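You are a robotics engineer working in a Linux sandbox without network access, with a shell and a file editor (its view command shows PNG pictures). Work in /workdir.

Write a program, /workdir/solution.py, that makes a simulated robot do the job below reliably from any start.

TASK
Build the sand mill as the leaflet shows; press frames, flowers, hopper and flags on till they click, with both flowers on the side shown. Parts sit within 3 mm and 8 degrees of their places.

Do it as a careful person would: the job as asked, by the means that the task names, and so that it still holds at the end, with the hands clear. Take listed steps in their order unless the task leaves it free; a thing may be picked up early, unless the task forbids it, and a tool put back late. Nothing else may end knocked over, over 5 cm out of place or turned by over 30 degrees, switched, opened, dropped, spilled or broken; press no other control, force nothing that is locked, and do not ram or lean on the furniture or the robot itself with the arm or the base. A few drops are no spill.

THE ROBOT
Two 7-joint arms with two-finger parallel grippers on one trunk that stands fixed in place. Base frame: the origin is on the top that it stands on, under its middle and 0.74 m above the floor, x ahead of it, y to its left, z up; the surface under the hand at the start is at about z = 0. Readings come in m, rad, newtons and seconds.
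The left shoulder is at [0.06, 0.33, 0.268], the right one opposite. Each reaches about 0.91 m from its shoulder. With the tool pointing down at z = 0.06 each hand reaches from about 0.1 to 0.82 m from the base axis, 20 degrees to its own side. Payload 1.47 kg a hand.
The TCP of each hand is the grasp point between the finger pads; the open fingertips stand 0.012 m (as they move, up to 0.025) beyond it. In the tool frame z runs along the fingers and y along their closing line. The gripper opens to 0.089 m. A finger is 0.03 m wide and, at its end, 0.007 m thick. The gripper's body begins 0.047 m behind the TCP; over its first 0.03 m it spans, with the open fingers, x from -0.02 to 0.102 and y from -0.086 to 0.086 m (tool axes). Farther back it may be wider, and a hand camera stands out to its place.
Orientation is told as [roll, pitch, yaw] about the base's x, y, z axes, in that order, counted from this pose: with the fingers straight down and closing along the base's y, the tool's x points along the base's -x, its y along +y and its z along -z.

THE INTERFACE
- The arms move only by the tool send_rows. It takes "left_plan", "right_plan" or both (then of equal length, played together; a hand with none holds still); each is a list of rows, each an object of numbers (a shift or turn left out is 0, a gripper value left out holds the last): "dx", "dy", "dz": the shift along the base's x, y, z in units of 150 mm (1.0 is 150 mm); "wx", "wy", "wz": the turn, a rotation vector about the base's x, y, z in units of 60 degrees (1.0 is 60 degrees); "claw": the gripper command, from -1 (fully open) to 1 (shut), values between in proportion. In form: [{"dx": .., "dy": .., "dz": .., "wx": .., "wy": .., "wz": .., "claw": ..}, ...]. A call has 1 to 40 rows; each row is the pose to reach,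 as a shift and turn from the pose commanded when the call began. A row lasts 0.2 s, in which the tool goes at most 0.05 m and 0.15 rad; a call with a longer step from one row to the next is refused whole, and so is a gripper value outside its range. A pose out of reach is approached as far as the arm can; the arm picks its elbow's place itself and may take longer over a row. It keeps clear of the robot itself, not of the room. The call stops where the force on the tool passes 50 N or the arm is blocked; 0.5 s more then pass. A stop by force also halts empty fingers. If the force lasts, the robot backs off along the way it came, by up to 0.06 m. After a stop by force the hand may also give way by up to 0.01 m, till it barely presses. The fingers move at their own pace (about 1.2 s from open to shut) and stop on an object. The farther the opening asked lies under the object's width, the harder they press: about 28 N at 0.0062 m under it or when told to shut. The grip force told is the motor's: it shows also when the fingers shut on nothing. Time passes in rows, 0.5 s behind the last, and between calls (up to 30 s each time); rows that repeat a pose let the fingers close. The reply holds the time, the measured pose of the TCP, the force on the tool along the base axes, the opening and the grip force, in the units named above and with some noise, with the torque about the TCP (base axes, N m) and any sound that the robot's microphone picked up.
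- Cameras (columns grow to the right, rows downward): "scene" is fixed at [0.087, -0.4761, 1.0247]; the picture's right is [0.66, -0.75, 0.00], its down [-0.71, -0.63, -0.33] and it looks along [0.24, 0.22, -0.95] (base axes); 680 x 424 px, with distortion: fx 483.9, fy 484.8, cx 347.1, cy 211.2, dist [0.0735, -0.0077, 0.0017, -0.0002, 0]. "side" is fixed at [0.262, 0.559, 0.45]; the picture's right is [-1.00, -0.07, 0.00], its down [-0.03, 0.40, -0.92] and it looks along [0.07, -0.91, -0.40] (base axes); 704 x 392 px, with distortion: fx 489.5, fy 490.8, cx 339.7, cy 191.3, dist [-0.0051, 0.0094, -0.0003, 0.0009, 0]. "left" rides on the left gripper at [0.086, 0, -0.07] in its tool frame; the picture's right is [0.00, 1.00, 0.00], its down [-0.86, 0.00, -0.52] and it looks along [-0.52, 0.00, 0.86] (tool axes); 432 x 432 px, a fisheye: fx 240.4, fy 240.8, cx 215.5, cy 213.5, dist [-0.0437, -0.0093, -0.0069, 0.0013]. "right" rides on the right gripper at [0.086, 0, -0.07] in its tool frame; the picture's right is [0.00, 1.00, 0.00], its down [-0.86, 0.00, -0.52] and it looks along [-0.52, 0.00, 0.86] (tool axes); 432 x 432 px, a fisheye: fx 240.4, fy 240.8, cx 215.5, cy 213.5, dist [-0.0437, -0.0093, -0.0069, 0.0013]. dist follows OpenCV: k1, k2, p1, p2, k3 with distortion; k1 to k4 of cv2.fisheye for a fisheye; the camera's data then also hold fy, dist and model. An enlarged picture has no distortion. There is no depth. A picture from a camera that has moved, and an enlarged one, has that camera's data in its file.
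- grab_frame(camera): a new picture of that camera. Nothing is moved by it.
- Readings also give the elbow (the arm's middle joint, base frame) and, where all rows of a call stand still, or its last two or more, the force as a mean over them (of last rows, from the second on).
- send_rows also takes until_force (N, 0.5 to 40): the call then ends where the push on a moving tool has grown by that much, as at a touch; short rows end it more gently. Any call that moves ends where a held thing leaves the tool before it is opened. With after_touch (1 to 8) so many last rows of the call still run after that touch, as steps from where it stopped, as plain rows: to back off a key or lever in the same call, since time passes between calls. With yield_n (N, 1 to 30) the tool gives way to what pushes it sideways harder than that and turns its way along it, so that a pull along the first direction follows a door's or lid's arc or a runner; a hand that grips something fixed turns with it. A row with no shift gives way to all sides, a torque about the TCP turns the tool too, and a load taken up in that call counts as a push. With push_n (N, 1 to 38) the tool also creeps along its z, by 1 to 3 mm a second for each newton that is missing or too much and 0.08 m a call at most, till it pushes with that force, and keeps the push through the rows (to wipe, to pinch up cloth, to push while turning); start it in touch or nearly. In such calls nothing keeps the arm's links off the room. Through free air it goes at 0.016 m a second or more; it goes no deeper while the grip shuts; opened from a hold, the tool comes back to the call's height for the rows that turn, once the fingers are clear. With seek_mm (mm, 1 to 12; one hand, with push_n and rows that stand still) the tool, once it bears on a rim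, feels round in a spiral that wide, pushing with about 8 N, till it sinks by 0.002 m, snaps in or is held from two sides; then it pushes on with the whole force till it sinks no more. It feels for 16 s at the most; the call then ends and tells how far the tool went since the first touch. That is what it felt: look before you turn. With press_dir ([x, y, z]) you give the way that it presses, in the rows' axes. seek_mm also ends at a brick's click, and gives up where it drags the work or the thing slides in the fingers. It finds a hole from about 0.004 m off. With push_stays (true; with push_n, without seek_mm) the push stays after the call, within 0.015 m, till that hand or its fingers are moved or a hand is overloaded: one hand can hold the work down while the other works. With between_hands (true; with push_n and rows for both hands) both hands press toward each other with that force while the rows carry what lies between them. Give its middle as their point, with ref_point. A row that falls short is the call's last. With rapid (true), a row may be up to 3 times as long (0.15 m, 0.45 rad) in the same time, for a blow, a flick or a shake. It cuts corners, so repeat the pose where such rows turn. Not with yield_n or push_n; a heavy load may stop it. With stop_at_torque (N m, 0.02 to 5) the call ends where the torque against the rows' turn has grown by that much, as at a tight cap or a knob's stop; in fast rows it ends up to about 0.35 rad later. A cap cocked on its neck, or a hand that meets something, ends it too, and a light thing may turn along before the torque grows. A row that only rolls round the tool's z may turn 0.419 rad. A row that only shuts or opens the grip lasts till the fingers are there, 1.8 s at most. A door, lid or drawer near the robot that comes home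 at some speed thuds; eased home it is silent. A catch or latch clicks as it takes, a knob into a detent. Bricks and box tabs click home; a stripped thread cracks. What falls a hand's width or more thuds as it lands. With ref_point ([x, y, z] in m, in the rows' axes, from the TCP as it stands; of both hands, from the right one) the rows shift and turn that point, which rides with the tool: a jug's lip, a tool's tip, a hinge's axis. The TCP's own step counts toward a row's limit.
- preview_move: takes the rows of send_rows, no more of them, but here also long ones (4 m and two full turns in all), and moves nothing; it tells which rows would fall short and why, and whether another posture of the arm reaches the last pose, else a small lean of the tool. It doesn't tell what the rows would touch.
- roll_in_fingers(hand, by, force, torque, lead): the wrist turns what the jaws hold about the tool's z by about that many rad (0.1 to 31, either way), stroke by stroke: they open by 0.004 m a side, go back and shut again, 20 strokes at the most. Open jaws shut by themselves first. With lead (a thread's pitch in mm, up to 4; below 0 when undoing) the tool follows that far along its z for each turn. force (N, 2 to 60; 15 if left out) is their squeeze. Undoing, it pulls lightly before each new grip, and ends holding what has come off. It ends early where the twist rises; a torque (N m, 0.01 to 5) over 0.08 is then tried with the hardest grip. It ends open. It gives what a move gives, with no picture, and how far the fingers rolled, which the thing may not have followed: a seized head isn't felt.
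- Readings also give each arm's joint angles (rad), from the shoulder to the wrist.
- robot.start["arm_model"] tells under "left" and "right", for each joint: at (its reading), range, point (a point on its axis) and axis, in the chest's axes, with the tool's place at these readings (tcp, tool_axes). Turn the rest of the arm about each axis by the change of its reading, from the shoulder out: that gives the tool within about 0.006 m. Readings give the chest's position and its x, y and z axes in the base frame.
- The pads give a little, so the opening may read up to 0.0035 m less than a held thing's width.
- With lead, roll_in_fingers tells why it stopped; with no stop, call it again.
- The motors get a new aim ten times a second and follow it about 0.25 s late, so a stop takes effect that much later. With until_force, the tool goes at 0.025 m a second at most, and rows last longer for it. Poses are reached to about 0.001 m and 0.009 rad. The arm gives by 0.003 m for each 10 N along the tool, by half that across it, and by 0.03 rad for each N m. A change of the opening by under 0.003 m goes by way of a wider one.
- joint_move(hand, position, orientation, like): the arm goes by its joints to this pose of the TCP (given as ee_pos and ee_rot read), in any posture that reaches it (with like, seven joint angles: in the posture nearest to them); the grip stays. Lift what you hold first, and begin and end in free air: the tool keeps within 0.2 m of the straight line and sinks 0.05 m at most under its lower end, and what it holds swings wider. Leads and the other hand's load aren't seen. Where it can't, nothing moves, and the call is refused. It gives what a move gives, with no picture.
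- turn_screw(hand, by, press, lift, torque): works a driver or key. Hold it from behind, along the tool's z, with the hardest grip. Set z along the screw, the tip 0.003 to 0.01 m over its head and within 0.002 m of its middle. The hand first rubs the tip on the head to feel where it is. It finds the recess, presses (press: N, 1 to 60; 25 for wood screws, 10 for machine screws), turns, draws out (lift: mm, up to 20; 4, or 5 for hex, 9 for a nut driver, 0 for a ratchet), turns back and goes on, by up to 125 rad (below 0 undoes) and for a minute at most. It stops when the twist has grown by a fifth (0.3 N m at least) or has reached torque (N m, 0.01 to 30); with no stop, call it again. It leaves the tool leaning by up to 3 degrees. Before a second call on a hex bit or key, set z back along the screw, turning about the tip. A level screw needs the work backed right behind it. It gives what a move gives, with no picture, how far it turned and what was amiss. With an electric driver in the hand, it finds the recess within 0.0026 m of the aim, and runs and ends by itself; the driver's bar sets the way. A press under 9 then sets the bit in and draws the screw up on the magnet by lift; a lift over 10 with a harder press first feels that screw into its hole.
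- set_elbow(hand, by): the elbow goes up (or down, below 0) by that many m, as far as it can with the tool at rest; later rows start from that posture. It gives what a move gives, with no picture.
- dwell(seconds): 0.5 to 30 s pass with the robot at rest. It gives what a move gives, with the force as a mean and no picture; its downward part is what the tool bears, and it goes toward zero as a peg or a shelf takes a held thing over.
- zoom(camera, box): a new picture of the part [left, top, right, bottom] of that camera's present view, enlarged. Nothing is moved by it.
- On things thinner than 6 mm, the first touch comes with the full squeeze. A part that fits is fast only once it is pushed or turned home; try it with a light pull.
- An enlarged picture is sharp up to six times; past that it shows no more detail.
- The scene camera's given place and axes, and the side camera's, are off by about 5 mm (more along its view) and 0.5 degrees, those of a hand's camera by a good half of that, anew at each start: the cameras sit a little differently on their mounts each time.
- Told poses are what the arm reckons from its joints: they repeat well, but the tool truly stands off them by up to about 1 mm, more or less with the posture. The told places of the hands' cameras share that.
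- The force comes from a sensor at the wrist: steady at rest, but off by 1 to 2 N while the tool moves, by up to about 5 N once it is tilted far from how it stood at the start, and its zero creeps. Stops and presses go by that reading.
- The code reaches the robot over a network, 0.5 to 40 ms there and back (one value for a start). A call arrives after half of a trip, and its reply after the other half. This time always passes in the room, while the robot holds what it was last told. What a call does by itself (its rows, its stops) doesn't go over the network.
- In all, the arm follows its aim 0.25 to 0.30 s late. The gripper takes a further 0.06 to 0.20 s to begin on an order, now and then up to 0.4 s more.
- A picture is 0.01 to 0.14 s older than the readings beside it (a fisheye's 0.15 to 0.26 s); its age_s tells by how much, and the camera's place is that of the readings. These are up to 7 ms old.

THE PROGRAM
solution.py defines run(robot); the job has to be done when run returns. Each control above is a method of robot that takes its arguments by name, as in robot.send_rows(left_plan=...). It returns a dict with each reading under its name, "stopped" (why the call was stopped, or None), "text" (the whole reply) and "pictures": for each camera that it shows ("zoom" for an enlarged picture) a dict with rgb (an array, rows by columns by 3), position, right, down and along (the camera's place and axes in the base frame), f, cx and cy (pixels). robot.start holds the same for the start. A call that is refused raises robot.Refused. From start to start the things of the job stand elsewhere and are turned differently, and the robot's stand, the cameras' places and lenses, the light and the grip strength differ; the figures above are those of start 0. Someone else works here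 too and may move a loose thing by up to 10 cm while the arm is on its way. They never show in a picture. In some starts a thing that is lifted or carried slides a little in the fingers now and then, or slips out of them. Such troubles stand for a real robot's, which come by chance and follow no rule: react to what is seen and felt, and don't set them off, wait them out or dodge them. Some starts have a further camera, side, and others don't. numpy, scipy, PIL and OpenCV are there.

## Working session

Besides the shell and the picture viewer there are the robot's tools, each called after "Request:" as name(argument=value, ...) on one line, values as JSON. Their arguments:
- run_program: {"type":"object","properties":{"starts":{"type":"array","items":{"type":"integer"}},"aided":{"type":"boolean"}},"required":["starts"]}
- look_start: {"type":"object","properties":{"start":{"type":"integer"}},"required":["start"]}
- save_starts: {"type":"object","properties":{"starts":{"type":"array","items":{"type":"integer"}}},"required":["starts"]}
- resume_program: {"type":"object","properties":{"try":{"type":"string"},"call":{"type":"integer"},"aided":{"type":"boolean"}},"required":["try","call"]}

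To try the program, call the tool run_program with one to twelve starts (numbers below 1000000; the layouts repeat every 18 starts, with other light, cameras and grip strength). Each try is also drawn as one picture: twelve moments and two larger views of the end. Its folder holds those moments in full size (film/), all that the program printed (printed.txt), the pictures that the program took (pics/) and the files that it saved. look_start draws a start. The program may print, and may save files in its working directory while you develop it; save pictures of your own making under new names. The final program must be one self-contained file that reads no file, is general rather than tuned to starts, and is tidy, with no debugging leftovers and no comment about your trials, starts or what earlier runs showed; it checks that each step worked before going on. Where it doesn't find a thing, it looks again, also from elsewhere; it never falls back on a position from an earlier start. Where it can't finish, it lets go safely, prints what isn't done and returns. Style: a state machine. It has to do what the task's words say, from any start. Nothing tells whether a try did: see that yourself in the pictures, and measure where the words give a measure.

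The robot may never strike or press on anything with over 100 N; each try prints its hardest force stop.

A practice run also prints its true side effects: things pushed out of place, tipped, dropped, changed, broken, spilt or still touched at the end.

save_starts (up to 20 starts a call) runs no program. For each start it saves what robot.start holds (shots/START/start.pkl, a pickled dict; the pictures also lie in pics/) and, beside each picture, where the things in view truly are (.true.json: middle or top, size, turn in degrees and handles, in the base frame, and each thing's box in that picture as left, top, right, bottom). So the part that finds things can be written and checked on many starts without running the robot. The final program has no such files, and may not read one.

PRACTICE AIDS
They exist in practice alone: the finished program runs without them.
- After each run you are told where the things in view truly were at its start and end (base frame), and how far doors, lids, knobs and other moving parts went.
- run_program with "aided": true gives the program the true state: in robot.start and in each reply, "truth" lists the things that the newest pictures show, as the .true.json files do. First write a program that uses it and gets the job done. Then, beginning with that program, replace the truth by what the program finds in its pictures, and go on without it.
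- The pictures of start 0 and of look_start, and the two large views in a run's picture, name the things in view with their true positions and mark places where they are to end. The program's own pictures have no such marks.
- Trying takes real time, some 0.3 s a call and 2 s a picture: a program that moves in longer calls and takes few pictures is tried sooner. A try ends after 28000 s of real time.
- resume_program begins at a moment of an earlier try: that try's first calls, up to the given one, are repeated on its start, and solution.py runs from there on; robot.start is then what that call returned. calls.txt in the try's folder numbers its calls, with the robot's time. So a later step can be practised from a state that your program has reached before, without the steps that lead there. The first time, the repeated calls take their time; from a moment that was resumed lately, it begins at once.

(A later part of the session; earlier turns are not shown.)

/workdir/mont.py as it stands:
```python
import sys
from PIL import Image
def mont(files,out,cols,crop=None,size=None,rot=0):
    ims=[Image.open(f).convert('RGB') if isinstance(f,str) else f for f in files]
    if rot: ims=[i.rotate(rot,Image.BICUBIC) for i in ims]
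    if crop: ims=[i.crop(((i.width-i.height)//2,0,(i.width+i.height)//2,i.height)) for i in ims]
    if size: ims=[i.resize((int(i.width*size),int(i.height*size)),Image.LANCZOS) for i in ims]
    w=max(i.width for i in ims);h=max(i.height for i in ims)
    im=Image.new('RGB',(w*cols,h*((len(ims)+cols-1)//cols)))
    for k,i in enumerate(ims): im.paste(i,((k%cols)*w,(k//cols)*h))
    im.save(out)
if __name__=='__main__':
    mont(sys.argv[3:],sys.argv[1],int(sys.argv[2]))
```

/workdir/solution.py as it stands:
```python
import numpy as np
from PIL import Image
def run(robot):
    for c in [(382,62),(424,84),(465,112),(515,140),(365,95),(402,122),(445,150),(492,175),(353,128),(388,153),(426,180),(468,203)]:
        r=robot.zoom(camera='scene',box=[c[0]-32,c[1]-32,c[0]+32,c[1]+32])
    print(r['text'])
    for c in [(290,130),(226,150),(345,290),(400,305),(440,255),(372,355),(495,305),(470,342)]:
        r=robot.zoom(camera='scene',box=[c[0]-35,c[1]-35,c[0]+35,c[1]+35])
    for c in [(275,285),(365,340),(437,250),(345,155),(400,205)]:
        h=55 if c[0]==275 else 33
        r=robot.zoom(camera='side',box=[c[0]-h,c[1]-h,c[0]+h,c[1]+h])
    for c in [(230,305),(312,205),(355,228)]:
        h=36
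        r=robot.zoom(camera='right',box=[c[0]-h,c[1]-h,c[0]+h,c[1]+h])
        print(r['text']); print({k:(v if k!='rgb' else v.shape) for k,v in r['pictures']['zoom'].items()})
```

```bash
cd /workdir
python3 - <<'E'
import pickle,numpy as np
for i in range(18):
    s=pickle.load(open(f'shots/{i}/start.pkl','rb'))
    print(i,s['left_joint angles'],s['right_joint angles'],s['right_elbow'],s['pictures']['left']['f'],s['pictures']['right']['f'],s['pictures']['left']['rgb'].shape,s['pictures']['left']['model'])
E
```

```text
0 [0.538, 0.173, 0.185, 1.571, -0.031, 1.401, -2.416] [-1.475, -0.641, -0.059, 2.501, -0.037, 1.279, 1.628] [0.0441, -0.1979, 0.5339] 240.4 240.4 (432, 432, 3) fisheye
1 [0.37, 0.014, 0.108, 1.89, -0.002, 1.237, -2.665] [-0.894, -0.408, 0.792, 2.231, 0.304, 1.22, 2.889] [0.0379, -0.242, 0.552] 240.4 240.4 (432, 432, 3) fisheye
2 [0.468, 0.058, 0.145, 1.946, -0.009, 1.136, -2.524] [-0.986, -0.627, 0.845, 2.269, 0.466, 1.346, 2.784] [0.013, -0.189, 0.5259] 240.4 240.4 (432, 432, 3) fisheye
3 [0.709, -0.159, -0.003, 2.063, -0.002, 1.237, -2.438] [-1.009, -0.632, 0.878, 2.358, 0.497, 1.258, 2.74] [0.0161, -0.1849, 0.5238] 240.4 240.4 (432, 432, 3) fisheye
4 [0.764, 0.059, 0.086, 1.721, -0.005, 1.361, -2.292] [-0.969, -0.403, 0.314, 2.121, 0.124, 1.408, 2.443] [0.034, -0.264, 0.557] 240.4 240.4 (432, 432, 3) fisheye
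5 [0.557, -0.106, -0.045, 2.046, -0.007, 1.204, -2.628] [0.328, -0.482, -0.077, 2.344, -0.037, 1.278, -2.871] [-0.0241, -0.363, 0.552] 240.4 240.4 (432, 432, 3) fisheye
6 [0.522, 0.192, 0.202, 1.759, -0.04, 1.194, -2.407] [-1.066, -0.548, 0.585, 2.138, 0.297, 1.48, 2.562] [0.0302, -0.215, 0.5409] 240.4 240.4 (432, 432, 3) fisheye
7 [0.628, -0.115, 0.099, 1.915, 0.012, 1.342, -2.416] [-1.538, -1.183, 0.679, 2.215, 0.67, 1.925, 2.166] [0.084, -0.0731, 0.4171] 240.4 240.4 (432, 432, 3) fisheye
8 [0.463, 0.119, 0.22, 1.616, -0.026, 1.408, -2.454] [-0.888, -0.703, 0.428, 2.271, 0.272, 1.529, 2.576] [-0.0191, -0.197, 0.5219] 240.4 240.4 (432, 432, 3) fisheye
9 [0.567, -0.134, 0.145, 1.895, 0.019, 1.379, -2.433] [-0.976, -0.723, 0.707, 2.217, 0.445, 1.522, 2.71] [-0.0039, -0.175, 0.5142] 240.4 240.4 (432, 432, 3) fisheye
10 [0.405, 0.087, 0.241, 1.874, -0.023, 1.183, -2.489] [-1.604, -1.082, 1.005, 2.253, 0.843, 1.644, 2.255] [0.113, -0.0858, 0.4302] 240.4 240.4 (432, 432, 3) fisheye
11 [0.449, 0.183, 0.291, 1.503, -0.052, 1.463, -2.402] [-1.176, -1.124, 0.59, 2.416, 0.536, 1.747, 2.347] [-0.0071, -0.092, 0.434] 240.4 240.4 (432, 432, 3) fisheye
12 [0.223, 0.129, 0.379, 1.805, -0.051, 1.215, -2.525] [-0.915, -0.684, 0.494, 2.246, 0.305, 1.52, 2.608] [-0.011, -0.1961, 0.524] 240.4 240.4 (432, 432, 3) fisheye
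13 [0.791, 0.122, 0.103, 1.634, -0.012, 1.386, -2.246] [-1.531, -0.267, -0.017, 2.098, -0.005, 1.311, 1.595] [0.0582, -0.304, 0.5649] 240.4 240.4 (432, 432, 3) fisheye
14 [0.412, -0.03, 0.143, 2.005, 0.005, 1.166, -2.587] [0.262, -0.515, -0.042, 2.272, -0.021, 1.386, -2.913] [-0.035, -0.3581, 0.5491] 240.4 240.4 (432, 432, 3) fisheye
15 [0.787, 0.101, 0.091, 1.634, -0.009, 1.407, -2.262] [-0.915, -0.602, 0.431, 2.279, 0.243, 1.424, 2.552] [-0.0001, -0.2161, 0.5361] 240.4 240.4 (432, 432, 3) fisheye
16 [0.454, 0.094, 0.211, 1.749, -0.021, 1.3, -2.473] [-0.993, -0.569, 0.691, 2.225, 0.356, 1.386, 2.688] [0.021, -0.2081, 0.5371] 240.4 240.4 (432, 432, 3) fisheye
17 [0.775, 0.051, 0.066, 1.817, -0.005, 1.274, -2.299] [-0.923, -0.719, 0.574, 2.222, 0.367, 1.555, 2.663] [-0.0141, -0.185, 0.5179] 240.4 240.4 (432, 432, 3) fisheye
```

```bash
mkdir -p /workdir/x && cd /workdir && cat > x/core0.py <<'E'
import math, time, pickle
import numpy as np, cv2
from scipy.spatial.transform import Rotation as Rot
R0=np.diag([-1.,1.,-1.])
def rz(a): return Rot.from_rotvec([0,0,a]).as_matrix()
def ry(a): return Rot.from_rotvec([0,a,0]).as_matrix()
def rx(a): return Rot.from_rotvec([a,0,0]).as_matrix()
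def rv(R): return Rot.from_matrix(R).as_rotvec()
def rm(v): return Rot.from_rotvec(v).as_matrix()
def pose(p,R=np.eye(3)):
    T=np.eye(4);T[:3,:3]=R;T[:3,3]=p;return T
def inv(T): return pose(-T[:3,:3].T@T[:3,3],T[:3,:3].T)
def down(p,yaw,pitch=0): return pose(p,rz(math.radians(yaw))@R0@ry(math.radians(pitch)))
def project(pic,P):
    P=np.atleast_2d(P); R=np.array([pic['right'],pic['down'],pic['along']])
    c=(P-pic['position'])@R.T
    m=pic.get('model')
    if m=='fisheye':
        r=np.hypot(c[:,0],c[:,1])+1e-12; th=np.arctan2(r,c[:,2]);k=pic['dist']
        d=th*(1+k[0]*th**2+k[1]*th**4+k[2]*th**6+k[3]*th**8); x=c[:,0]/r*d;y=c[:,1]/r*d
    else:
        x=c[:,0]/c[:,2];y=c[:,1]/c[:,2]
        if m=='radial':
            k=pic['dist'];r2=x*x+y*y;g=1+k[0]*r2+k[1]*r2*r2+k[4]*r2**3
            x,y=x*g+2*k[2]*x*y+k[3]*(r2+2*x*x),y*g+k[2]*(r2+2*y*y)+2*k[3]*x*y
    return np.c_[pic['f']*x+pic['cx'],pic.get('fy',pic['f'])*y+pic['cy']]
class Bot:
    def __init__(s,robot):
        s.r=robot;s.last=dict(robot.start);s.log=[]
        s.model=robot.start.get('arm_model')
        s.cam={h:dict(f=240.4,fy=240.8,cx=215.5,cy=213.5,model='fisheye',dist=[-0.0437,-0.0093,-0.0069,0.0013]) for h in('left','right')}
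    def call(s,name,show=False,tag='',**k):
        t=time.time()
        try: r=getattr(s.r,name)(**k)
        except s.r.Refused as e:
            print(name,'REFUSED',e);return None
        s.last.update({a:b for a,b in r.items() if a!='pictures'})
        print(f"[{len(s.log)+1}] {name} {tag} {time.time()-t:.1f}s clock {s.last['clock']} pics {list(r.get('pictures',{}))} stopped {r['stopped']}")
        if show: print(r['text'])
        s.log.append(dict(name=name,tag=tag,args=k,last=dict(s.last),pics={c:dict(p) for c,p in r['pictures'].items()} if name in('zoom','grab_frame') else None))
        return r
    def T(s,h): return pose(s.last[h+'_ee_pos'],Rot.from_euler('xyz',s.last[h+'_ee_rot']).as_matrix()@R0)
    def st(s,h,tag=''):
        L=s.last;print('   ',tag,L[h+'_ee_pos'],L[h+'_ee_rot'],'F',L[h+'_wrist_force'],'M',L[h+'_moment'],'w',L[h+'_width'],L[h+'_finger_force'],'q',L[h+'_joint angles'])
    def fk(s,h,q):
        m=s.model[h];T=pose(s.last['chest position']);P=[];A=[]
        for i in range(7):
            a=np.array(m['axis'][i]);a/=np.linalg.norm(a);p=np.array(m['point'][i])
            P.append(T[:3,:3]@p+T[:3,3]);A.append(T[:3,:3]@a)
            R=rm(a*(q[i]-m['at'][i]));T=T@pose(p-R@p,R)
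        return T@pose(m['tcp'],np.array(m['tool_axes']).T),np.array(P),np.array(A)
    def ik(s,h,G,q=None):
        if q is None:
            sg=-1 if h=='left' else 1
            az=math.atan2(G[1,3]+sg*0.33,G[0,3]-0.06)
            best=None
            for j7 in(-2,0,2):
                q,e=s.ik(h,G,np.array([sg*az,0,0,2.,0,1.2,j7]))
                q[6]=(q[6]+np.pi)%(2*np.pi)-np.pi
                c=e*100+abs(q[2])+abs(q[4])
                if best is None or c<best[0]: best=(c,q,e)
            return best[1:]
        q=np.array(q,float)
        for it in range(60):
            T,P,A=s.fk(h,q);e=np.r_[G[:3,3]-T[:3,3],0.3*rv(G[:3,:3]@T[:3,:3].T)]
            J=np.r_[np.cross(A,T[:3,3]-P).T,0.3*A.T]
            Ji=J.T@np.linalg.inv(J@J.T+1e-4*np.eye(6))
            d=Ji@e+(np.eye(7)-Ji@J)@(np.array([0,0,-.5,0,-.3,0,0])*q)*(it<45)
            q+=d*min(1,0.4/(abs(d).max()+1e-9))
        return q,np.linalg.norm(e)
    def jump(s,h,G):
        q,e=s.ik(h,G)
        return s.call('joint_move',hand=h,position=G[:3,3].tolist(),orientation=Rot.from_matrix(G[:3,:3]@R0.T).as_euler('xyz').tolist(),like=q.tolist())
    def move(s,h,*Gs,w=None,step=0.03,ang=0.14,hold=1,**k):
        T0=s.T(h);rows=[];A=T0
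        for G in Gs:
            d=G[:3,3]-A[:3,3];r=rv(G[:3,:3]@A[:3,:3].T)
            n=max(1,math.ceil(max(np.linalg.norm(d)/step,np.linalg.norm(r)/ang)))
            rows+=[pose(A[:3,3]+d*i/n,rm(r*i/n)@A[:3,:3]) for i in range(1,n+1)];A=G
        rows+=[A]*hold
        while rows:
            out=[]
            for X in rows[:20 if len(rows)>22 else 40]:
                d=(X[:3,3]-T0[:3,3])/.15;r=rv(X[:3,:3]@T0[:3,:3].T)/(np.pi/3)
                row=dict(zip(['dx','dy','dz','wx','wy','wz'],map(float,np.r_[d,r])))
                if w is not None: row['claw']=float(np.clip(1-2*w/0.0888,-1,1))
                out.append(row)
            T0=rows[len(out)-1];rows=rows[len(out):]
            r=s.call('send_rows',**{h+'_plan':out},**k);s.st(h)
            if r is None or r['stopped']: break
        return r
    def grip(s,h,w,**k): return s.move(h,w=w,hold=2,**k)
    def zoom(s,h,P,rad,tag=''):
        T=s.T(h);R=T[:3,:3]
        c=dict(s.cam[h],position=T[:3,3]+R@[.0864,0,-.07],right=R@[0,1,0],down=R@[-.8557,0,-.5175],along=R@[-.5175,0,.8557])
        uv=project(c,P)[0];e=max(20,240*rad/np.linalg.norm(P-c['position']))
        return s.call('zoom',tag=tag,camera=h,box=[int(max(0,uv[0]-e)),int(max(0,uv[1]-e)),int(min(432,uv[0]+e)),int(min(432,uv[1]+e))])
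    def save(s): pickle.dump(s.log,open('log.pkl','wb'))
E
cat > x/e1.py <<'E'
def run(robot):
    b=Bot(robot)
    b.jump('right',down([0.22,-0.40,0.28],-130));b.st('right')
    b.move('left',down([0.36,0.1,0.28],60),show=True)
    b.call('grab_frame',camera='left',show=True);b.call('grab_frame',camera='right');b.call('grab_frame',camera='scene')
    B=np.array([.35,-.245,.01])
    for yaw,z,pt in[(-130,.12,0),(-90,.10,0),(-40,.12,0),(-10,.17,0),(-100,.2,0),(-200,.14,0),(-260,.12,0),(-300,.12,0)]:
        b.move('right',down(B+[0,0,z],yaw,pt))
        b.zoom('right',B,.1,'base')
        b.call('grab_frame',camera='right')
    b.call('dwell',seconds=0.5,show=True)
    b.call('preview_move',right_plan=[dict(dx=3,dz=1)],show=True)
    b.save()
E
cat x/core0.py x/e1.py > solution.py
```

```text
(no output)
```

Request:
run_program(starts=[0], aided=true)

```text
start 0: the program ran to its end; ended at 27 s after 31 calls; force stops 0; side effects: none; picture: runs/004_start0/film.png
truly, at the start (base frame, m): green mill base middle [0.35, -0.245, 0.014], turned -89.0 degrees; white mill floor middle [0.265, -0.455, 0.008], turned -90.0 degrees; purple mill roof middle [0.382, -0.444, 0.008], turned 57.0 degrees; yellow mill wheel middle [0.153, -0.165, 0.031], turned 173.0 degrees; orange mill wheel middle [0.269, 0.058, 0.023], turned 180.0 degrees; red toy spade middle [0.39, -0.562, 0.053], turned -90.0 degrees; blue toy rake middle [0.39, -0.628, 0.048], turned -90.0 degrees; white sieve middle [0.208, -0.321, 0.014], turned -178.0 degrees; tall blue frame middle [0.395, 0.04, 0.055], turned -90.0 degrees; short teal frame middle [0.395, -0.01, 0.046], turned -90.0 degrees; tall blue frame middle [0.395, -0.06, 0.055], turned -90.0 degrees; short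 teal frame middle [0.395, -0.11, 0.046], turned -90.0 degrees; pink flower middle [0.326, -0.595, 0.03], turned -84.0 degrees; yellow flag middle [0.209, -0.373, 0.005], turned 18.0 degrees; pink flower middle [0.27, -0.613, 0.03], turned -90.0 degrees; yellow flag middle [0.307, -0.336, 0.007], turned -8.0 degrees
truly, at the end (base frame, m): green mill base middle [0.35, -0.245, 0.014], turned -89.0 degrees; white mill floor middle [0.265, -0.455, 0.008], turned -90.0 degrees; purple mill roof middle [0.382, -0.444, 0.008], turned 57.0 degrees; yellow mill wheel middle [0.153, -0.165, 0.031], turned 173.0 degrees; orange mill wheel middle [0.269, 0.058, 0.023], turned 180.0 degrees; red toy spade middle [0.39, -0.562, 0.053], turned -90.0 degrees; blue toy rake middle [0.39, -0.628, 0.048], turned -90.0 degrees; white sieve middle [0.208, -0.321, 0.014], turned -178.0 degrees; tall blue frame middle [0.395, 0.04, 0.055], turned -90.0 degrees; short teal frame middle [0.395, -0.01, 0.046], turned -90.0 degrees; tall blue frame middle [0.395, -0.06, 0.055], turned -90.0 degrees; short teal frame middle [0.395, -0.11, 0.046], turned -90.0 degrees; pink flower middle [0.326, -0.595, 0.03], turned -84.0 degrees; yellow flag middle [0.209, -0.373, 0.005], turned 18.0 degrees; pink flower middle [0.27, -0.613, 0.03], turned -90.0 degrees; yellow flag middle [0.307, -0.336, 0.007], turned -8.0 degrees
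 ['zoom'] stopped None
[17] grab_frame  0.7s clock 14.8 pics ['right'] stopped None
[18] send_rows  1.1s clock 18.0 pics [] stopped None
     [0.35, -0.2446, 0.2106] [0.0, -0.002, -1.747] F [-0.2, 0.0, -0.1] M [0.0, -0.03, -0.01] w 0.0888 0.0 q [-0.197, -0.628, 0.429, 2.601, 0.271, 1.14, -1.353]
[19] zoom base 0.7s clock 18.0 pics ['zoom'] stopped None
[20] grab_frame  0.7s clock 18.0 pics ['right'] stopped None
[21] send_rows  1.2s clock 21.4 pics [] stopped None
     [0.3508, -0.2451, 0.15] [-0.007, 0.002, 2.793] F [0.1, 0.0, 0.1] M [0.01, 0.01, 0.0] w 0.0888 0.1 q [-0.567, -0.695, 0.833, 2.702, 0.59, 1.031, 0.154]
[22] zoom base 0.9s clock 21.4 pics ['zoom'] stopped None
[23] grab_frame  0.7s clock 21.4 pics ['right'] stopped None
[24] send_rows  0.8s clock 23.8 pics [] stopped None
     [0.3502, -0.2451, 0.1293] [0.002, -0.002, 1.742] F [-0.1, 0.0, 0.0] M [0.0, -0.01, 0.0] w 0.0888 0.1 q [-0.77, -0.815, 1.045, 2.705, 0.792, 1.087, 1.058]
[25] zoom base 0.7s clock 23.8 pics ['zoom'] stopped None
[26] grab_frame  1.0s clock 23.8 pics ['right'] stopped None
[27] send_rows  0.7s clock 25.6 pics [] stopped None
     [0.3496, -0.245, 0.1302] [0.0, 0.0, 1.049] F [-0.1, 0.1, 0.1] M [-0.02, -0.01, 0.0] w 0.0888 0.1 q [-0.857, -0.944, 1.107, 2.691, 0.895, 1.192, 1.669]
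[28] zoom base 0.7s clock 25.6 pics ['zoom'] stopped None
[29] grab_frame  0.8s clock 25.6 pics ['right'] stopped None
[30] dwell  0.4s clock 26.6 pics [] stopped None
clock: 26.6
left_ee_pos: [0.3603, 0.0998, 0.2798]
left_ee_rot: [-0.004, -0.002, 1.049]
left_wrist_force: [0.0, -0.2, 0.0]
left_mean force: [0.16, -0.15, 0.07]
left_moment: [0.03, 0.01, 0.0]
left_width: 0.0888
left_finger_force: 0.0
left_joint angles: [0.461, -0.344, 0.169, 2.232, 0.058, 1.246, -1.491]
left_elbow: [0.0111, 0.3438, 0.5611]
right_ee_pos: [0.3497, -0.2448, 0.1303]
right_ee_rot: [0.0, 0.0, 1.051]
right_wrist_force: [0.1, 0.2, 0.0]
right_mean force: [0.0, 0.15, 0.06]
right_moment: [-0.04, 0.01, 0.0]
right_width: 0.0888
right_finger_force: 0.0
right_joint angles: [-0.857, -0.944, 1.107, 2.691, 0.894, 1.192, 1.667]
right_elbow: [-0.051, -0.13, 0.4593]
chest position: [0.0001, 0.0, 0.2678]
chest axes: [[1.0, 0.0, 0.0], [0.0, 1.0, 0.0], [0.0, 0.0, 1.0]]
[31] preview_move  0.5s clock 26.6 pics [] stopped None
right hand would fall short: row 1 (row 1: the arm is stretched; short by 0.07 m and 0.0 rad; no clear posture reaches the last pose from here; it does with the tool turned by [0.14, -0.506, 0.0] rad about the base axes)
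```

```bash
cd /workdir; d=$(ls -d runs/* | tail -1); ls $d; cut -c1-250 $d/printed.txt | head -90
```

```text
calls.txt
film
film.png
log.pkl
pics
printed.txt
solution.py
[1] joint_move  1.8s clock 4.1 pics [] stopped None
     [0.2199, -0.4005, 0.2799] [-0.003, -0.002, -2.269] F [0.3, 0.0, 0.0] M [0.0, 0.05, -0.01] w 0.0888 0.1 q [-0.398, -1.122, -0.009, 2.672, -0.009, 1.595, -1.276]
[2] send_rows  0.9s clock 6.5 pics [] stopped None
clock: 6.5
left_ee_pos: [0.3601, 0.1001, 0.2797]
left_ee_rot: [-0.003, -0.002, 1.051]
left_wrist_force: [0.1, -0.1, 0.2]
left_moment: [0.02, 0.01, 0.0]
left_width: 0.0888
left_finger_force: 0.0
left_joint angles: [0.461, -0.346, 0.169, 2.234, 0.058, 1.246, -1.489]
left_elbow: [0.0108, 0.3449, 0.5609]
right_ee_pos: [0.22, -0.4001, 0.2801]
right_ee_rot: [-0.003, -0.002, -2.269]
right_wrist_force: [0.1, 0.1, 0.0]
right_moment: [-0.02, 0.02, 0.0]
right_width: 0.0888
right_finger_force: 0.1
right_joint angles: [-0.398, -1.122, -0.007, 2.672, -0.007, 1.597, -1.272]
right_elbow: [-0.1618, -0.237, 0.443]
left joints allow a turn about the tool's z of: [1.571, -5.236]
chest position: [0.0001, 0.0, 0.2678]
chest axes: [[1.0, 0.0001, 0.0], [-0.0001, 1.0, 0.0], [0.0, 0.0, 1.0]]
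     [0.3601, 0.1001, 0.2797] [-0.003, -0.002, 1.051] F [0.1, -0.1, 0.2] M [0.02, 0.01, 0.0] w 0.0888 0.0 q [0.461, -0.346, 0.169, 2.234, 0.058, 1.246, -1.489]
[3] grab_frame  1.2s clock 6.5 pics ['left'] stopped None
taken
[4] grab_frame  0.9s clock 6.5 pics ['right'] stopped None
[5] grab_frame  0.7s clock 6.5 pics ['scene'] stopped None
[6] send_rows  1.0s clock 9.1 pics [] stopped None
     [0.3497, -0.2445, 0.1298] [0.002, 0.002, -2.271] F [0.2, 0.0, 0.1] M [-0.02, 0.03, -0.01] w 0.0888 0.1 q [-0.241, -0.503, 0.548, 2.756, 0.339, 0.852, -0.848]
[7] zoom base 0.8s clock 9.1 pics ['zoom'] stopped None
[8] grab_frame  0.9s clock 9.1 pics ['right'] stopped None
[9] send_rows  0.7s clock 11.0 pics [] stopped None
     [0.3506, -0.2455, 0.1101] [0.002, 0.001, -1.567] F [0.1, 0.1, -0.2] M [-0.01, 0.01, 0.0] w 0.0888 0.1 q [-0.129, -0.417, 0.44, 2.786, 0.258, 0.752, -1.487]
[10] zoom base 0.7s clock 11.0 pics ['zoom'] stopped None
[11] grab_frame  0.7s clock 11.0 pics ['right'] stopped None
[12] send_rows  0.8s clock 13.2 pics [] stopped None
     [0.3499, -0.245, 0.13] [0.001, -0.002, -0.702] F [0.2, -0.1, -0.1] M [0.01, 0.04, 0.0] w 0.0888 0.0 q [0.049, -0.45, 0.246, 2.763, 0.145, 0.82, -2.267]
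[13] zoom base 0.8s clock 13.2 pics ['zoom'] stopped None
[14] grab_frame  0.7s clock 13.2 pics ['right'] stopped None
[15] send_rows  0.6s clock 14.8 pics [] stopped None
     [0.3493, -0.2451, 0.1797] [0.001, 0.004, -0.171] F [0.1, -0.1, 0.0] M [0.01, 0.02, 0.0] w 0.0888 0.0 q [0.138, -0.539, 0.14, 2.676, 0.089, 1.005, -2.761]
[16] zoom base 0.7s clock 14.8 pics ['zoom'] stopped None
[17] grab_frame  0.7s clock 14.8 pics ['right'] stopped None
[18] send_rows  1.1s clock 18.0 pics [] stopped None
     [0.35, -0.2446, 0.2106] [0.0, -0.002, -1.747] F [-0.2, 0.0, -0.1] M [0.0, -0.03, -0.01] w 0.0888 0.0 q [-0.197, -0.628, 0.429, 2.601, 0.271, 1.14, -1.353]
[19] zoom base 0.7s clock 18.0 pics ['zoom'] stopped None
[20] grab_frame  0.7s clock 18.0 pics ['right'] stopped None
[21] send_rows  1.2s clock 21.4 pics [] stopped None
     [0.3508, -0.2451, 0.15] [-0.007, 0.002, 2.793] F [0.1, 0.0, 0.1] M [0.01, 0.01, 0.0] w 0.0888 0.1 q [-0.567, -0.695, 0.833, 2.702, 0.59, 1.031, 0.154]
[22] zoom base 0.9s clock 21.4 pics ['zoom'] stopped None
[23] grab_frame  0.7s clock 21.4 pics ['right'] stopped None
[24] send_rows  0.8s clock 23.8 pics [] stopped None
     [0.3502, -0.2451, 0.1293] [0.002, -0.002, 1.742] F [-0.1, 0.0, 0.0] M [0.0, -0.01, 0.0] w 0.0888 0.1 q [-0.77, -0.815, 1.045, 2.705, 0.792, 1.087, 1.058]
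[25] zoom base 0.7s clock 23.8 pics ['zoom'] stopped None
[26] grab_frame  1.0s clock 23.8 pics ['right'] stopped None
[27] send_rows  0.7s clock 25.6 pics [] stopped None
     [0.3496, -0.245, 0.1302] [0.0, 0.0, 1.049] F [-0.1, 0.1, 0.1] M [-0.02, -0.01, 0.0] w 0.0888 0.1 q [-0.857, -0.944, 1.107, 2.691, 0.895, 1.192, 1.669]
[28] zoom base 0.7s clock 25.6 pics ['zoom'] stopped None
[29] grab_frame  0.8s clock 25.6 pics ['right'] stopped None
[30] dwell  0.4s clock 26.6 pics [] stopped None
clock: 26.6
left_ee_pos: [0.3603, 0.0998, 0.2798]
left_ee_rot: [-0.004, -0.002, 1.049]
left_wrist_force: [0.0, -0.2, 0.0]
left_mean force: [0.16, -0.15, 0.07]
left_moment: [0.03, 0.01, 0.0]
left_width: 0.0888
left_finger_force: 0.0
left_joint angles: [0.461, -0.344, 0.169, 2.232, 0.058, 1.246, -1.491]
left_elbow: [0.0111, 0.3438, 0.5611]
right_ee_pos: [0.3497, -0.2448, 0.1303]
right_ee_rot: [0.0, 0.0, 1.051]
right_wrist_force: [0.1, 0.2, 0.0]
right_mean force: [0.0, 0.15, 0.06]
right_moment: [-0.04, 0.01, 0.0]
right_width: 0.0888
right_finger_force: 0.0
right_joint angles: [-0.857, -0.944, 1.107, 2.691, 0.894, 1.192, 1.667]
right_elbow: [-0.051, -0.13, 0.4593]
chest position: [0.0001, 0.0, 0.2678]
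chest axes: [[1.0, 0.0, 0.0], [0.0, 1.0, 0.0], [0.0, 0.0, 1.0]]
[31] preview_move  0.5s clock 26.6 pics [] stopped None
right hand would fall short: row 1 (row 1: the arm is stretched; short by 0.07 m and 0.0 rad; no clear posture reaches the last pose from here; it does with the tool turned by [0.14, -0.506, 0.0] rad about the base axes)
```

```bash
cd /workdir; d=runs/004_start0/pics; ls $d | grep png | tr '\n' ' '; python3 mont.py a.png 4 $(ls $d/*_zoom.png) $(ls $d/*_right.png | sed -n 2,4p) $(ls $d/*left.png | tail -1)
```

```text
000_left.png 000_right.png 000_scene.png 000_side.png 004_left.png 005_right.png 006_scene.png 008_zoom.png 009_right.png 011_zoom.png 012_right.png 015_zoom.png 016_right.png 018_zoom.png 019_right.png 021_zoom.png 022_right.png 025_zoom.png 026_right.png 028_zoom.png 029_right.png 031_zoom.png 032_right.png 
```

View /workdir/a.png

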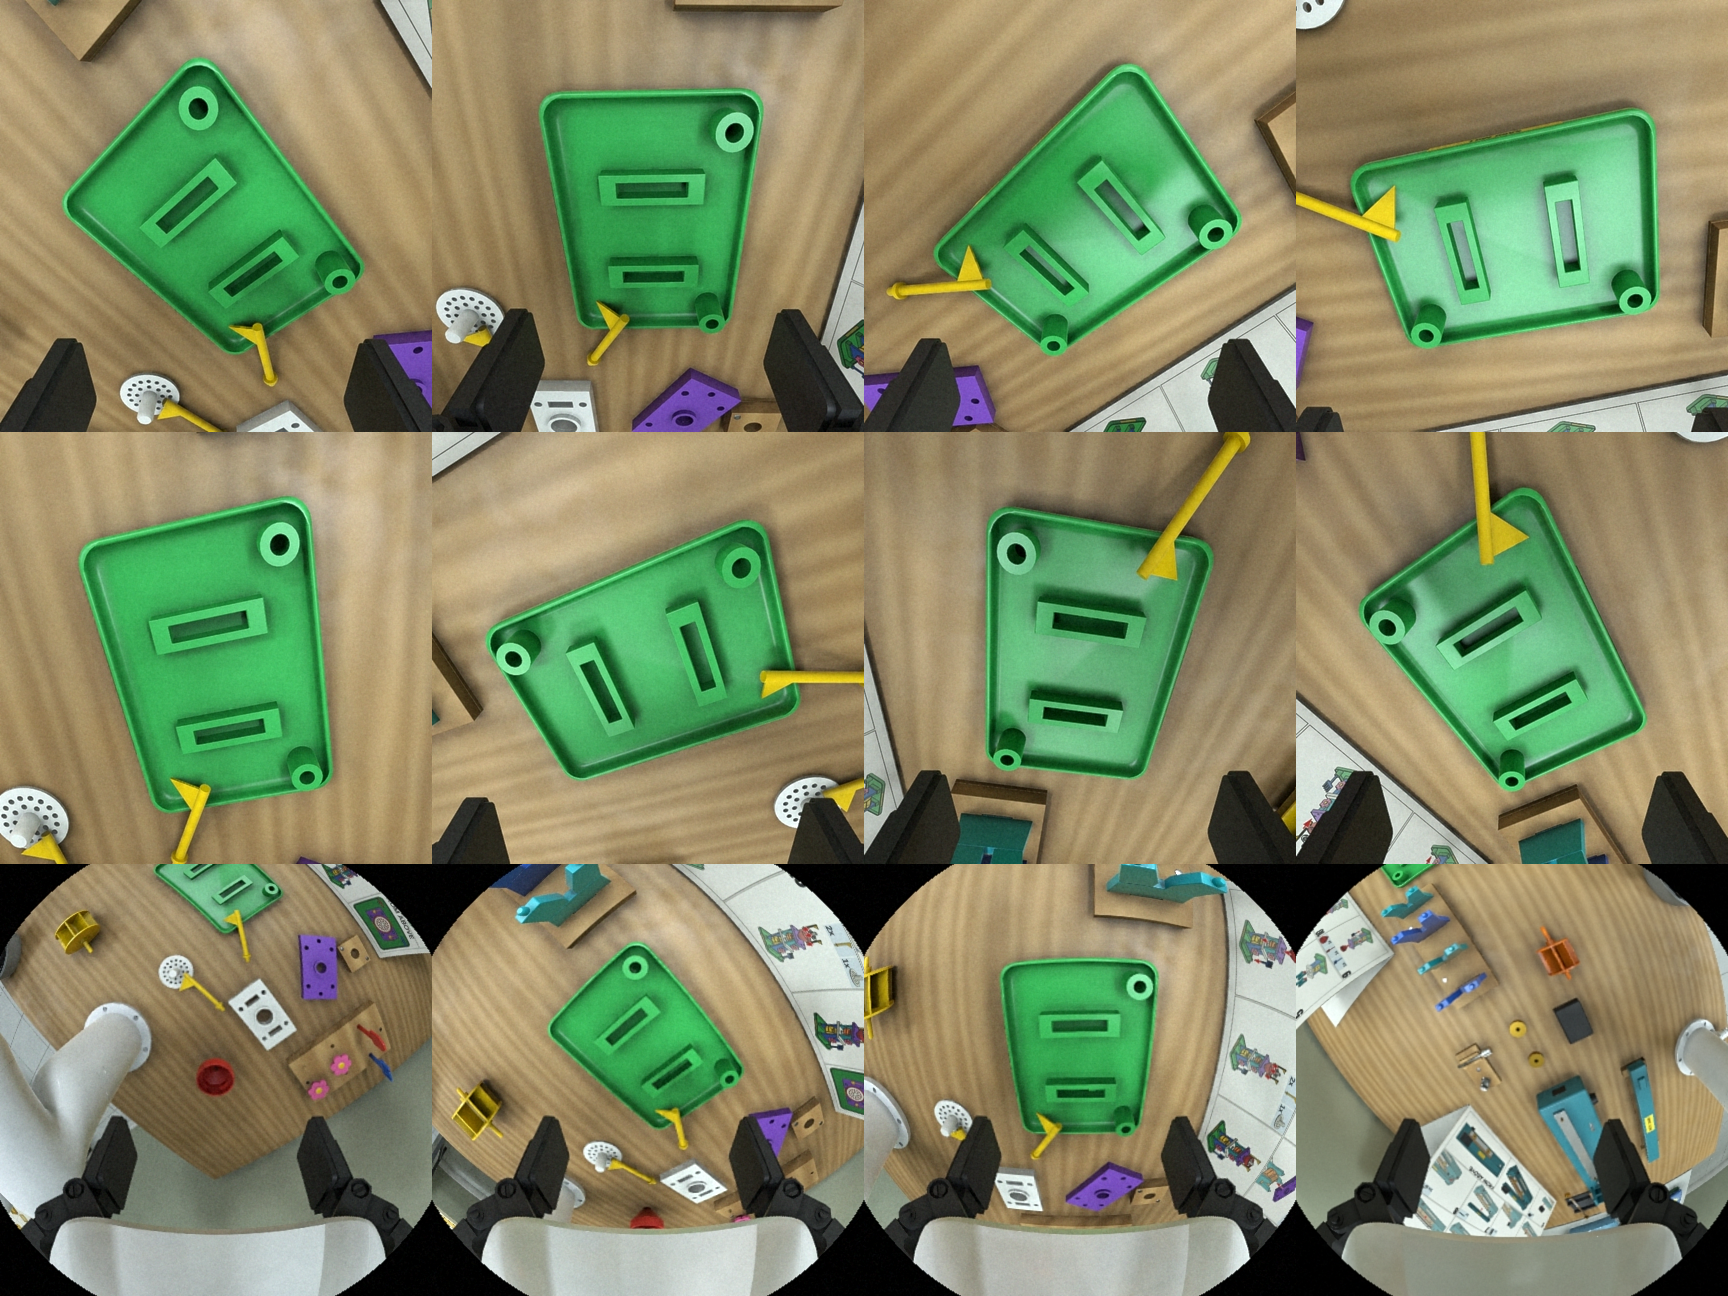

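```bash
cd /workdir && python3 - <<'E'
s=open('x/core0.py').read()
s=s.replace("R0=np.diag","import builtins\n_f=open('out.txt','w') if __name__!='core0' else None\ndef print(*a): builtins.print(*a,file=_f,flush=True)\nR0=np.diag",1)
open('x/core0.py','w').write(s)
E
cat > x/e2.py <<'E'
def run(robot):
    b=Bot(robot)
    b.jump('right',down([0.25,-0.40,0.28],-130));b.st('right')
    b.move('left',down([0.36,0.3,0.28],60))
    O=dict(floor=([.265,-.455,.008],.065),roof=([.382,-.444,.008],.065),sieve=([.208,-.321,.01],.035),flag=([.209,-.373,.005],.05),flag2=([.307,-.336,.007],.05),
      flower=([.326,-.595,.03],.03),flower2=([.27,-.613,.03],.03),spade=([.39,-.562,.06],.055),rake=([.39,-.628,.055],.055),hopper=([.155,-.49,.025],.045),base=([.35,-.245,.01],.1),
      blue=([.395,-.06,.06],.06),teal=([.395,-.11,.05],.055),blue2=([.395,.04,.06],.06),orange=([.269,.058,.023],.05),yellow=([.153,-.165,.031],.055))
    def views(p,L,names):
        for k,(yaw,z,pt) in enumerate(L):
            if k==0:
                T=b.T('right');T[2,3]=.22;b.move('right',T)
                b.jump('right',down([p[0],p[1],.22],yaw,pt))
            b.move('right',down([p[0],p[1],z],yaw,pt))
            for n in names: b.zoom('right',np.array(O[n][0]),O[n][1],n)
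    views([.32,-.45],[(-40,.12,0),(-130,.11,0),(-220,.12,0),(-310,.11,0)],['floor','roof'])
    views([.35,-.58],[(-80,.14,0),(-150,.14,0),(-230,.14,0),(-340,.14,0)],['flower','flower2','spade','rake'])
    views([.29,-.56],[(-60,.10,-25)],['flower','flower2','spade','rake'])
    views([.30,-.50],[(-100,.08,-35)],['flower','flower2','spade','rake'])
    views([.25,-.42],[(-100,.10,0),(-180,.09,0),(-260,.09,0)],['sieve','flag','hopper'])
    views([.26,-.45],[(-165,.06,-40)],['hopper'])
    views([.28,-.35],[(-180,.06,-30),(-270,.08,0),(-100,.08,0)],['sieve','flag','flag2'])
    views([.19,-.14],[(-30,.11,0),(-110,.11,0),(-200,.11,0),(-270,.11,0)],['yellow'])
    views([.269,.058],[(0,.10,0),(-90,.10,0),(-180,.12,0),(-260,.10,0)],['orange'])
    views([.38,-.12],[(-270,.14,0),(-230,.14,0),(-310,.14,0)],['teal','blue'])
    views([.37,-.18],[(-270,.09,-35)],['teal'])
    views([.38,.07],[(-90,.13,-10),(-50,.13,0),(-130,.13,0)],['blue2'])
    views([.33,-.1],[(-180,.2,0)],[])
    for w in[.0888,.07,.05,.03,.01,0]:
        b.grip('right',w);b.call('grab_frame',camera='right',tag='fingers')
        b.call('zoom',camera='right',box=[80,160,352,400],tag='fingers')
    for yaw in(-180,-90):
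        b.move('right',down([.33,-.1,.1],yaw))
        for w in[0,.03,.06,.0888]:
            b.grip('right',w)
            u,v=project(robot.start['pictures']['side'],np.array([.33,-.1,.19]))[0]
            b.call('zoom',camera='side',box=[int(u-100),int(v-100),int(u+100),int(v+100)],tag='hand')
        b.call('grab_frame',camera='side',tag='arm');b.call('grab_frame',camera='scene',tag='arm')
    b.save()
E
cat x/core0.py x/e2.py > solution.py
```

```text
(no output)
```

Request:
run_program(starts=[0], aided=true)

```text
start 0: the program ran to its end; ended at 171 s after 171 calls; force stops 0; side effects: mill upper is still touched; picture: runs/005_start0/film.png
truly, at the start (base frame, m): green mill base middle [0.35, -0.245, 0.014], turned -89.0 degrees; white mill floor middle [0.265, -0.455, 0.008], turned -90.0 degrees; purple mill roof middle [0.382, -0.444, 0.008], turned 57.0 degrees; yellow mill wheel middle [0.153, -0.165, 0.031], turned 173.0 degrees; orange mill wheel middle [0.269, 0.058, 0.023], turned 180.0 degrees; red toy spade middle [0.39, -0.562, 0.053], turned -90.0 degrees; blue toy rake middle [0.39, -0.628, 0.048], turned -90.0 degrees; white sieve middle [0.208, -0.321, 0.014], turned -178.0 degrees; tall blue frame middle [0.395, 0.04, 0.055], turned -90.0 degrees; short teal frame middle [0.395, -0.01, 0.046], turned -90.0 degrees; tall blue frame middle [0.395, -0.06, 0.055], turned -90.0 degrees; short teal frame middle [0.395, -0.11, 0.046], turned -90.0 degrees; pink flower middle [0.326, -0.595, 0.03], turned -84.0 degrees; yellow flag middle [0.209, -0.373, 0.005], turned 18.0 degrees; pink flower middle [0.27, -0.613, 0.03], turned -90.0 degrees; yellow flag middle [0.307, -0.336, 0.007], turned -8.0 degrees
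truly, at the end (base frame, m): green mill base middle [0.35, -0.245, 0.014], turned -89.0 degrees; white mill floor middle [0.265, -0.455, 0.008], turned -90.0 degrees; purple mill roof middle [0.382, -0.444, 0.008], turned 57.0 degrees; yellow mill wheel middle [0.153, -0.165, 0.031], turned 173.0 degrees; orange mill wheel middle [0.269, 0.058, 0.023], turned 180.0 degrees; red toy spade middle [0.39, -0.562, 0.053], turned -90.0 degrees; blue toy rake middle [0.39, -0.628, 0.048], turned -90.0 degrees; white sieve middle [0.208, -0.321, 0.014], turned -178.0 degrees; tall blue frame middle [0.395, 0.04, 0.055], turned -90.0 degrees; short teal frame middle [0.395, -0.01, 0.046], turned -90.0 degrees; tall blue frame middle [0.395, -0.06, 0.055], turned -90.0 degrees; short teal frame middle [0.4, -0.11, 0.049], turned -90.0 degrees; pink flower middle [0.326, -0.595, 0.03], turned -84.0 degrees; yellow flag middle [0.209, -0.373, 0.005], turned 18.0 degrees; pink flower middle [0.27, -0.613, 0.03], turned -90.0 degrees; yellow flag middle [0.307, -0.336, 0.007], turned -8.0 degrees
```

```bash
cd /workdir; d=$(ls -d runs/* | tail -1); ls $d; grep -v "stopped None" $d/out.txt | grep -v '^  ' | cut -c1-250; cat > lg.py <<'E'
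import pickle,glob,sys
from PIL import Image
from mont import mont
def load(n): return pickle.load(open(glob.glob(f'runs/{int(n):03d}_*/log.pkl')[0],'rb'))
def pics(L,*tags): return [dict(list(e['pics'].values())[0],last=e['last'],cam=e['args']['camera'],tag=e['tag']) for e in L if e['pics'] and (not tags or e['tag'] in tags)]
if __name__=='__main__':
    P=pics(load(sys.argv[1]),*sys.argv[4:]);mont([Image.fromarray(p['rgb']) for p in P],'a.png',int(sys.argv[2]),size=float(sys.argv[3]))
E
python3 lg.py 5 4 1 hand
```

```text
calls.txt
film
film.png
log.pkl
out.txt
pics
printed.txt
solution.py
```

View /workdir/a.png

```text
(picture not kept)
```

```bash
cd /workdir
python3 - <<'E'
from lg import *
L=load(5)
g=lambda t,*i:[Image.fromarray(pics(L,t)[k]['rgb']) for k in i]
mont(g('teal',0,3)+g('blue2',0,1)+g('flower2',4,5)+g('spade',5)+g('rake',5)+g('hopper',2,3)+g('flag',1)+g('sieve',3)+g('orange',0)+g('yellow',2)+g('fingers',1,9),'a.png',4)
E
```

```text
(no output)
```

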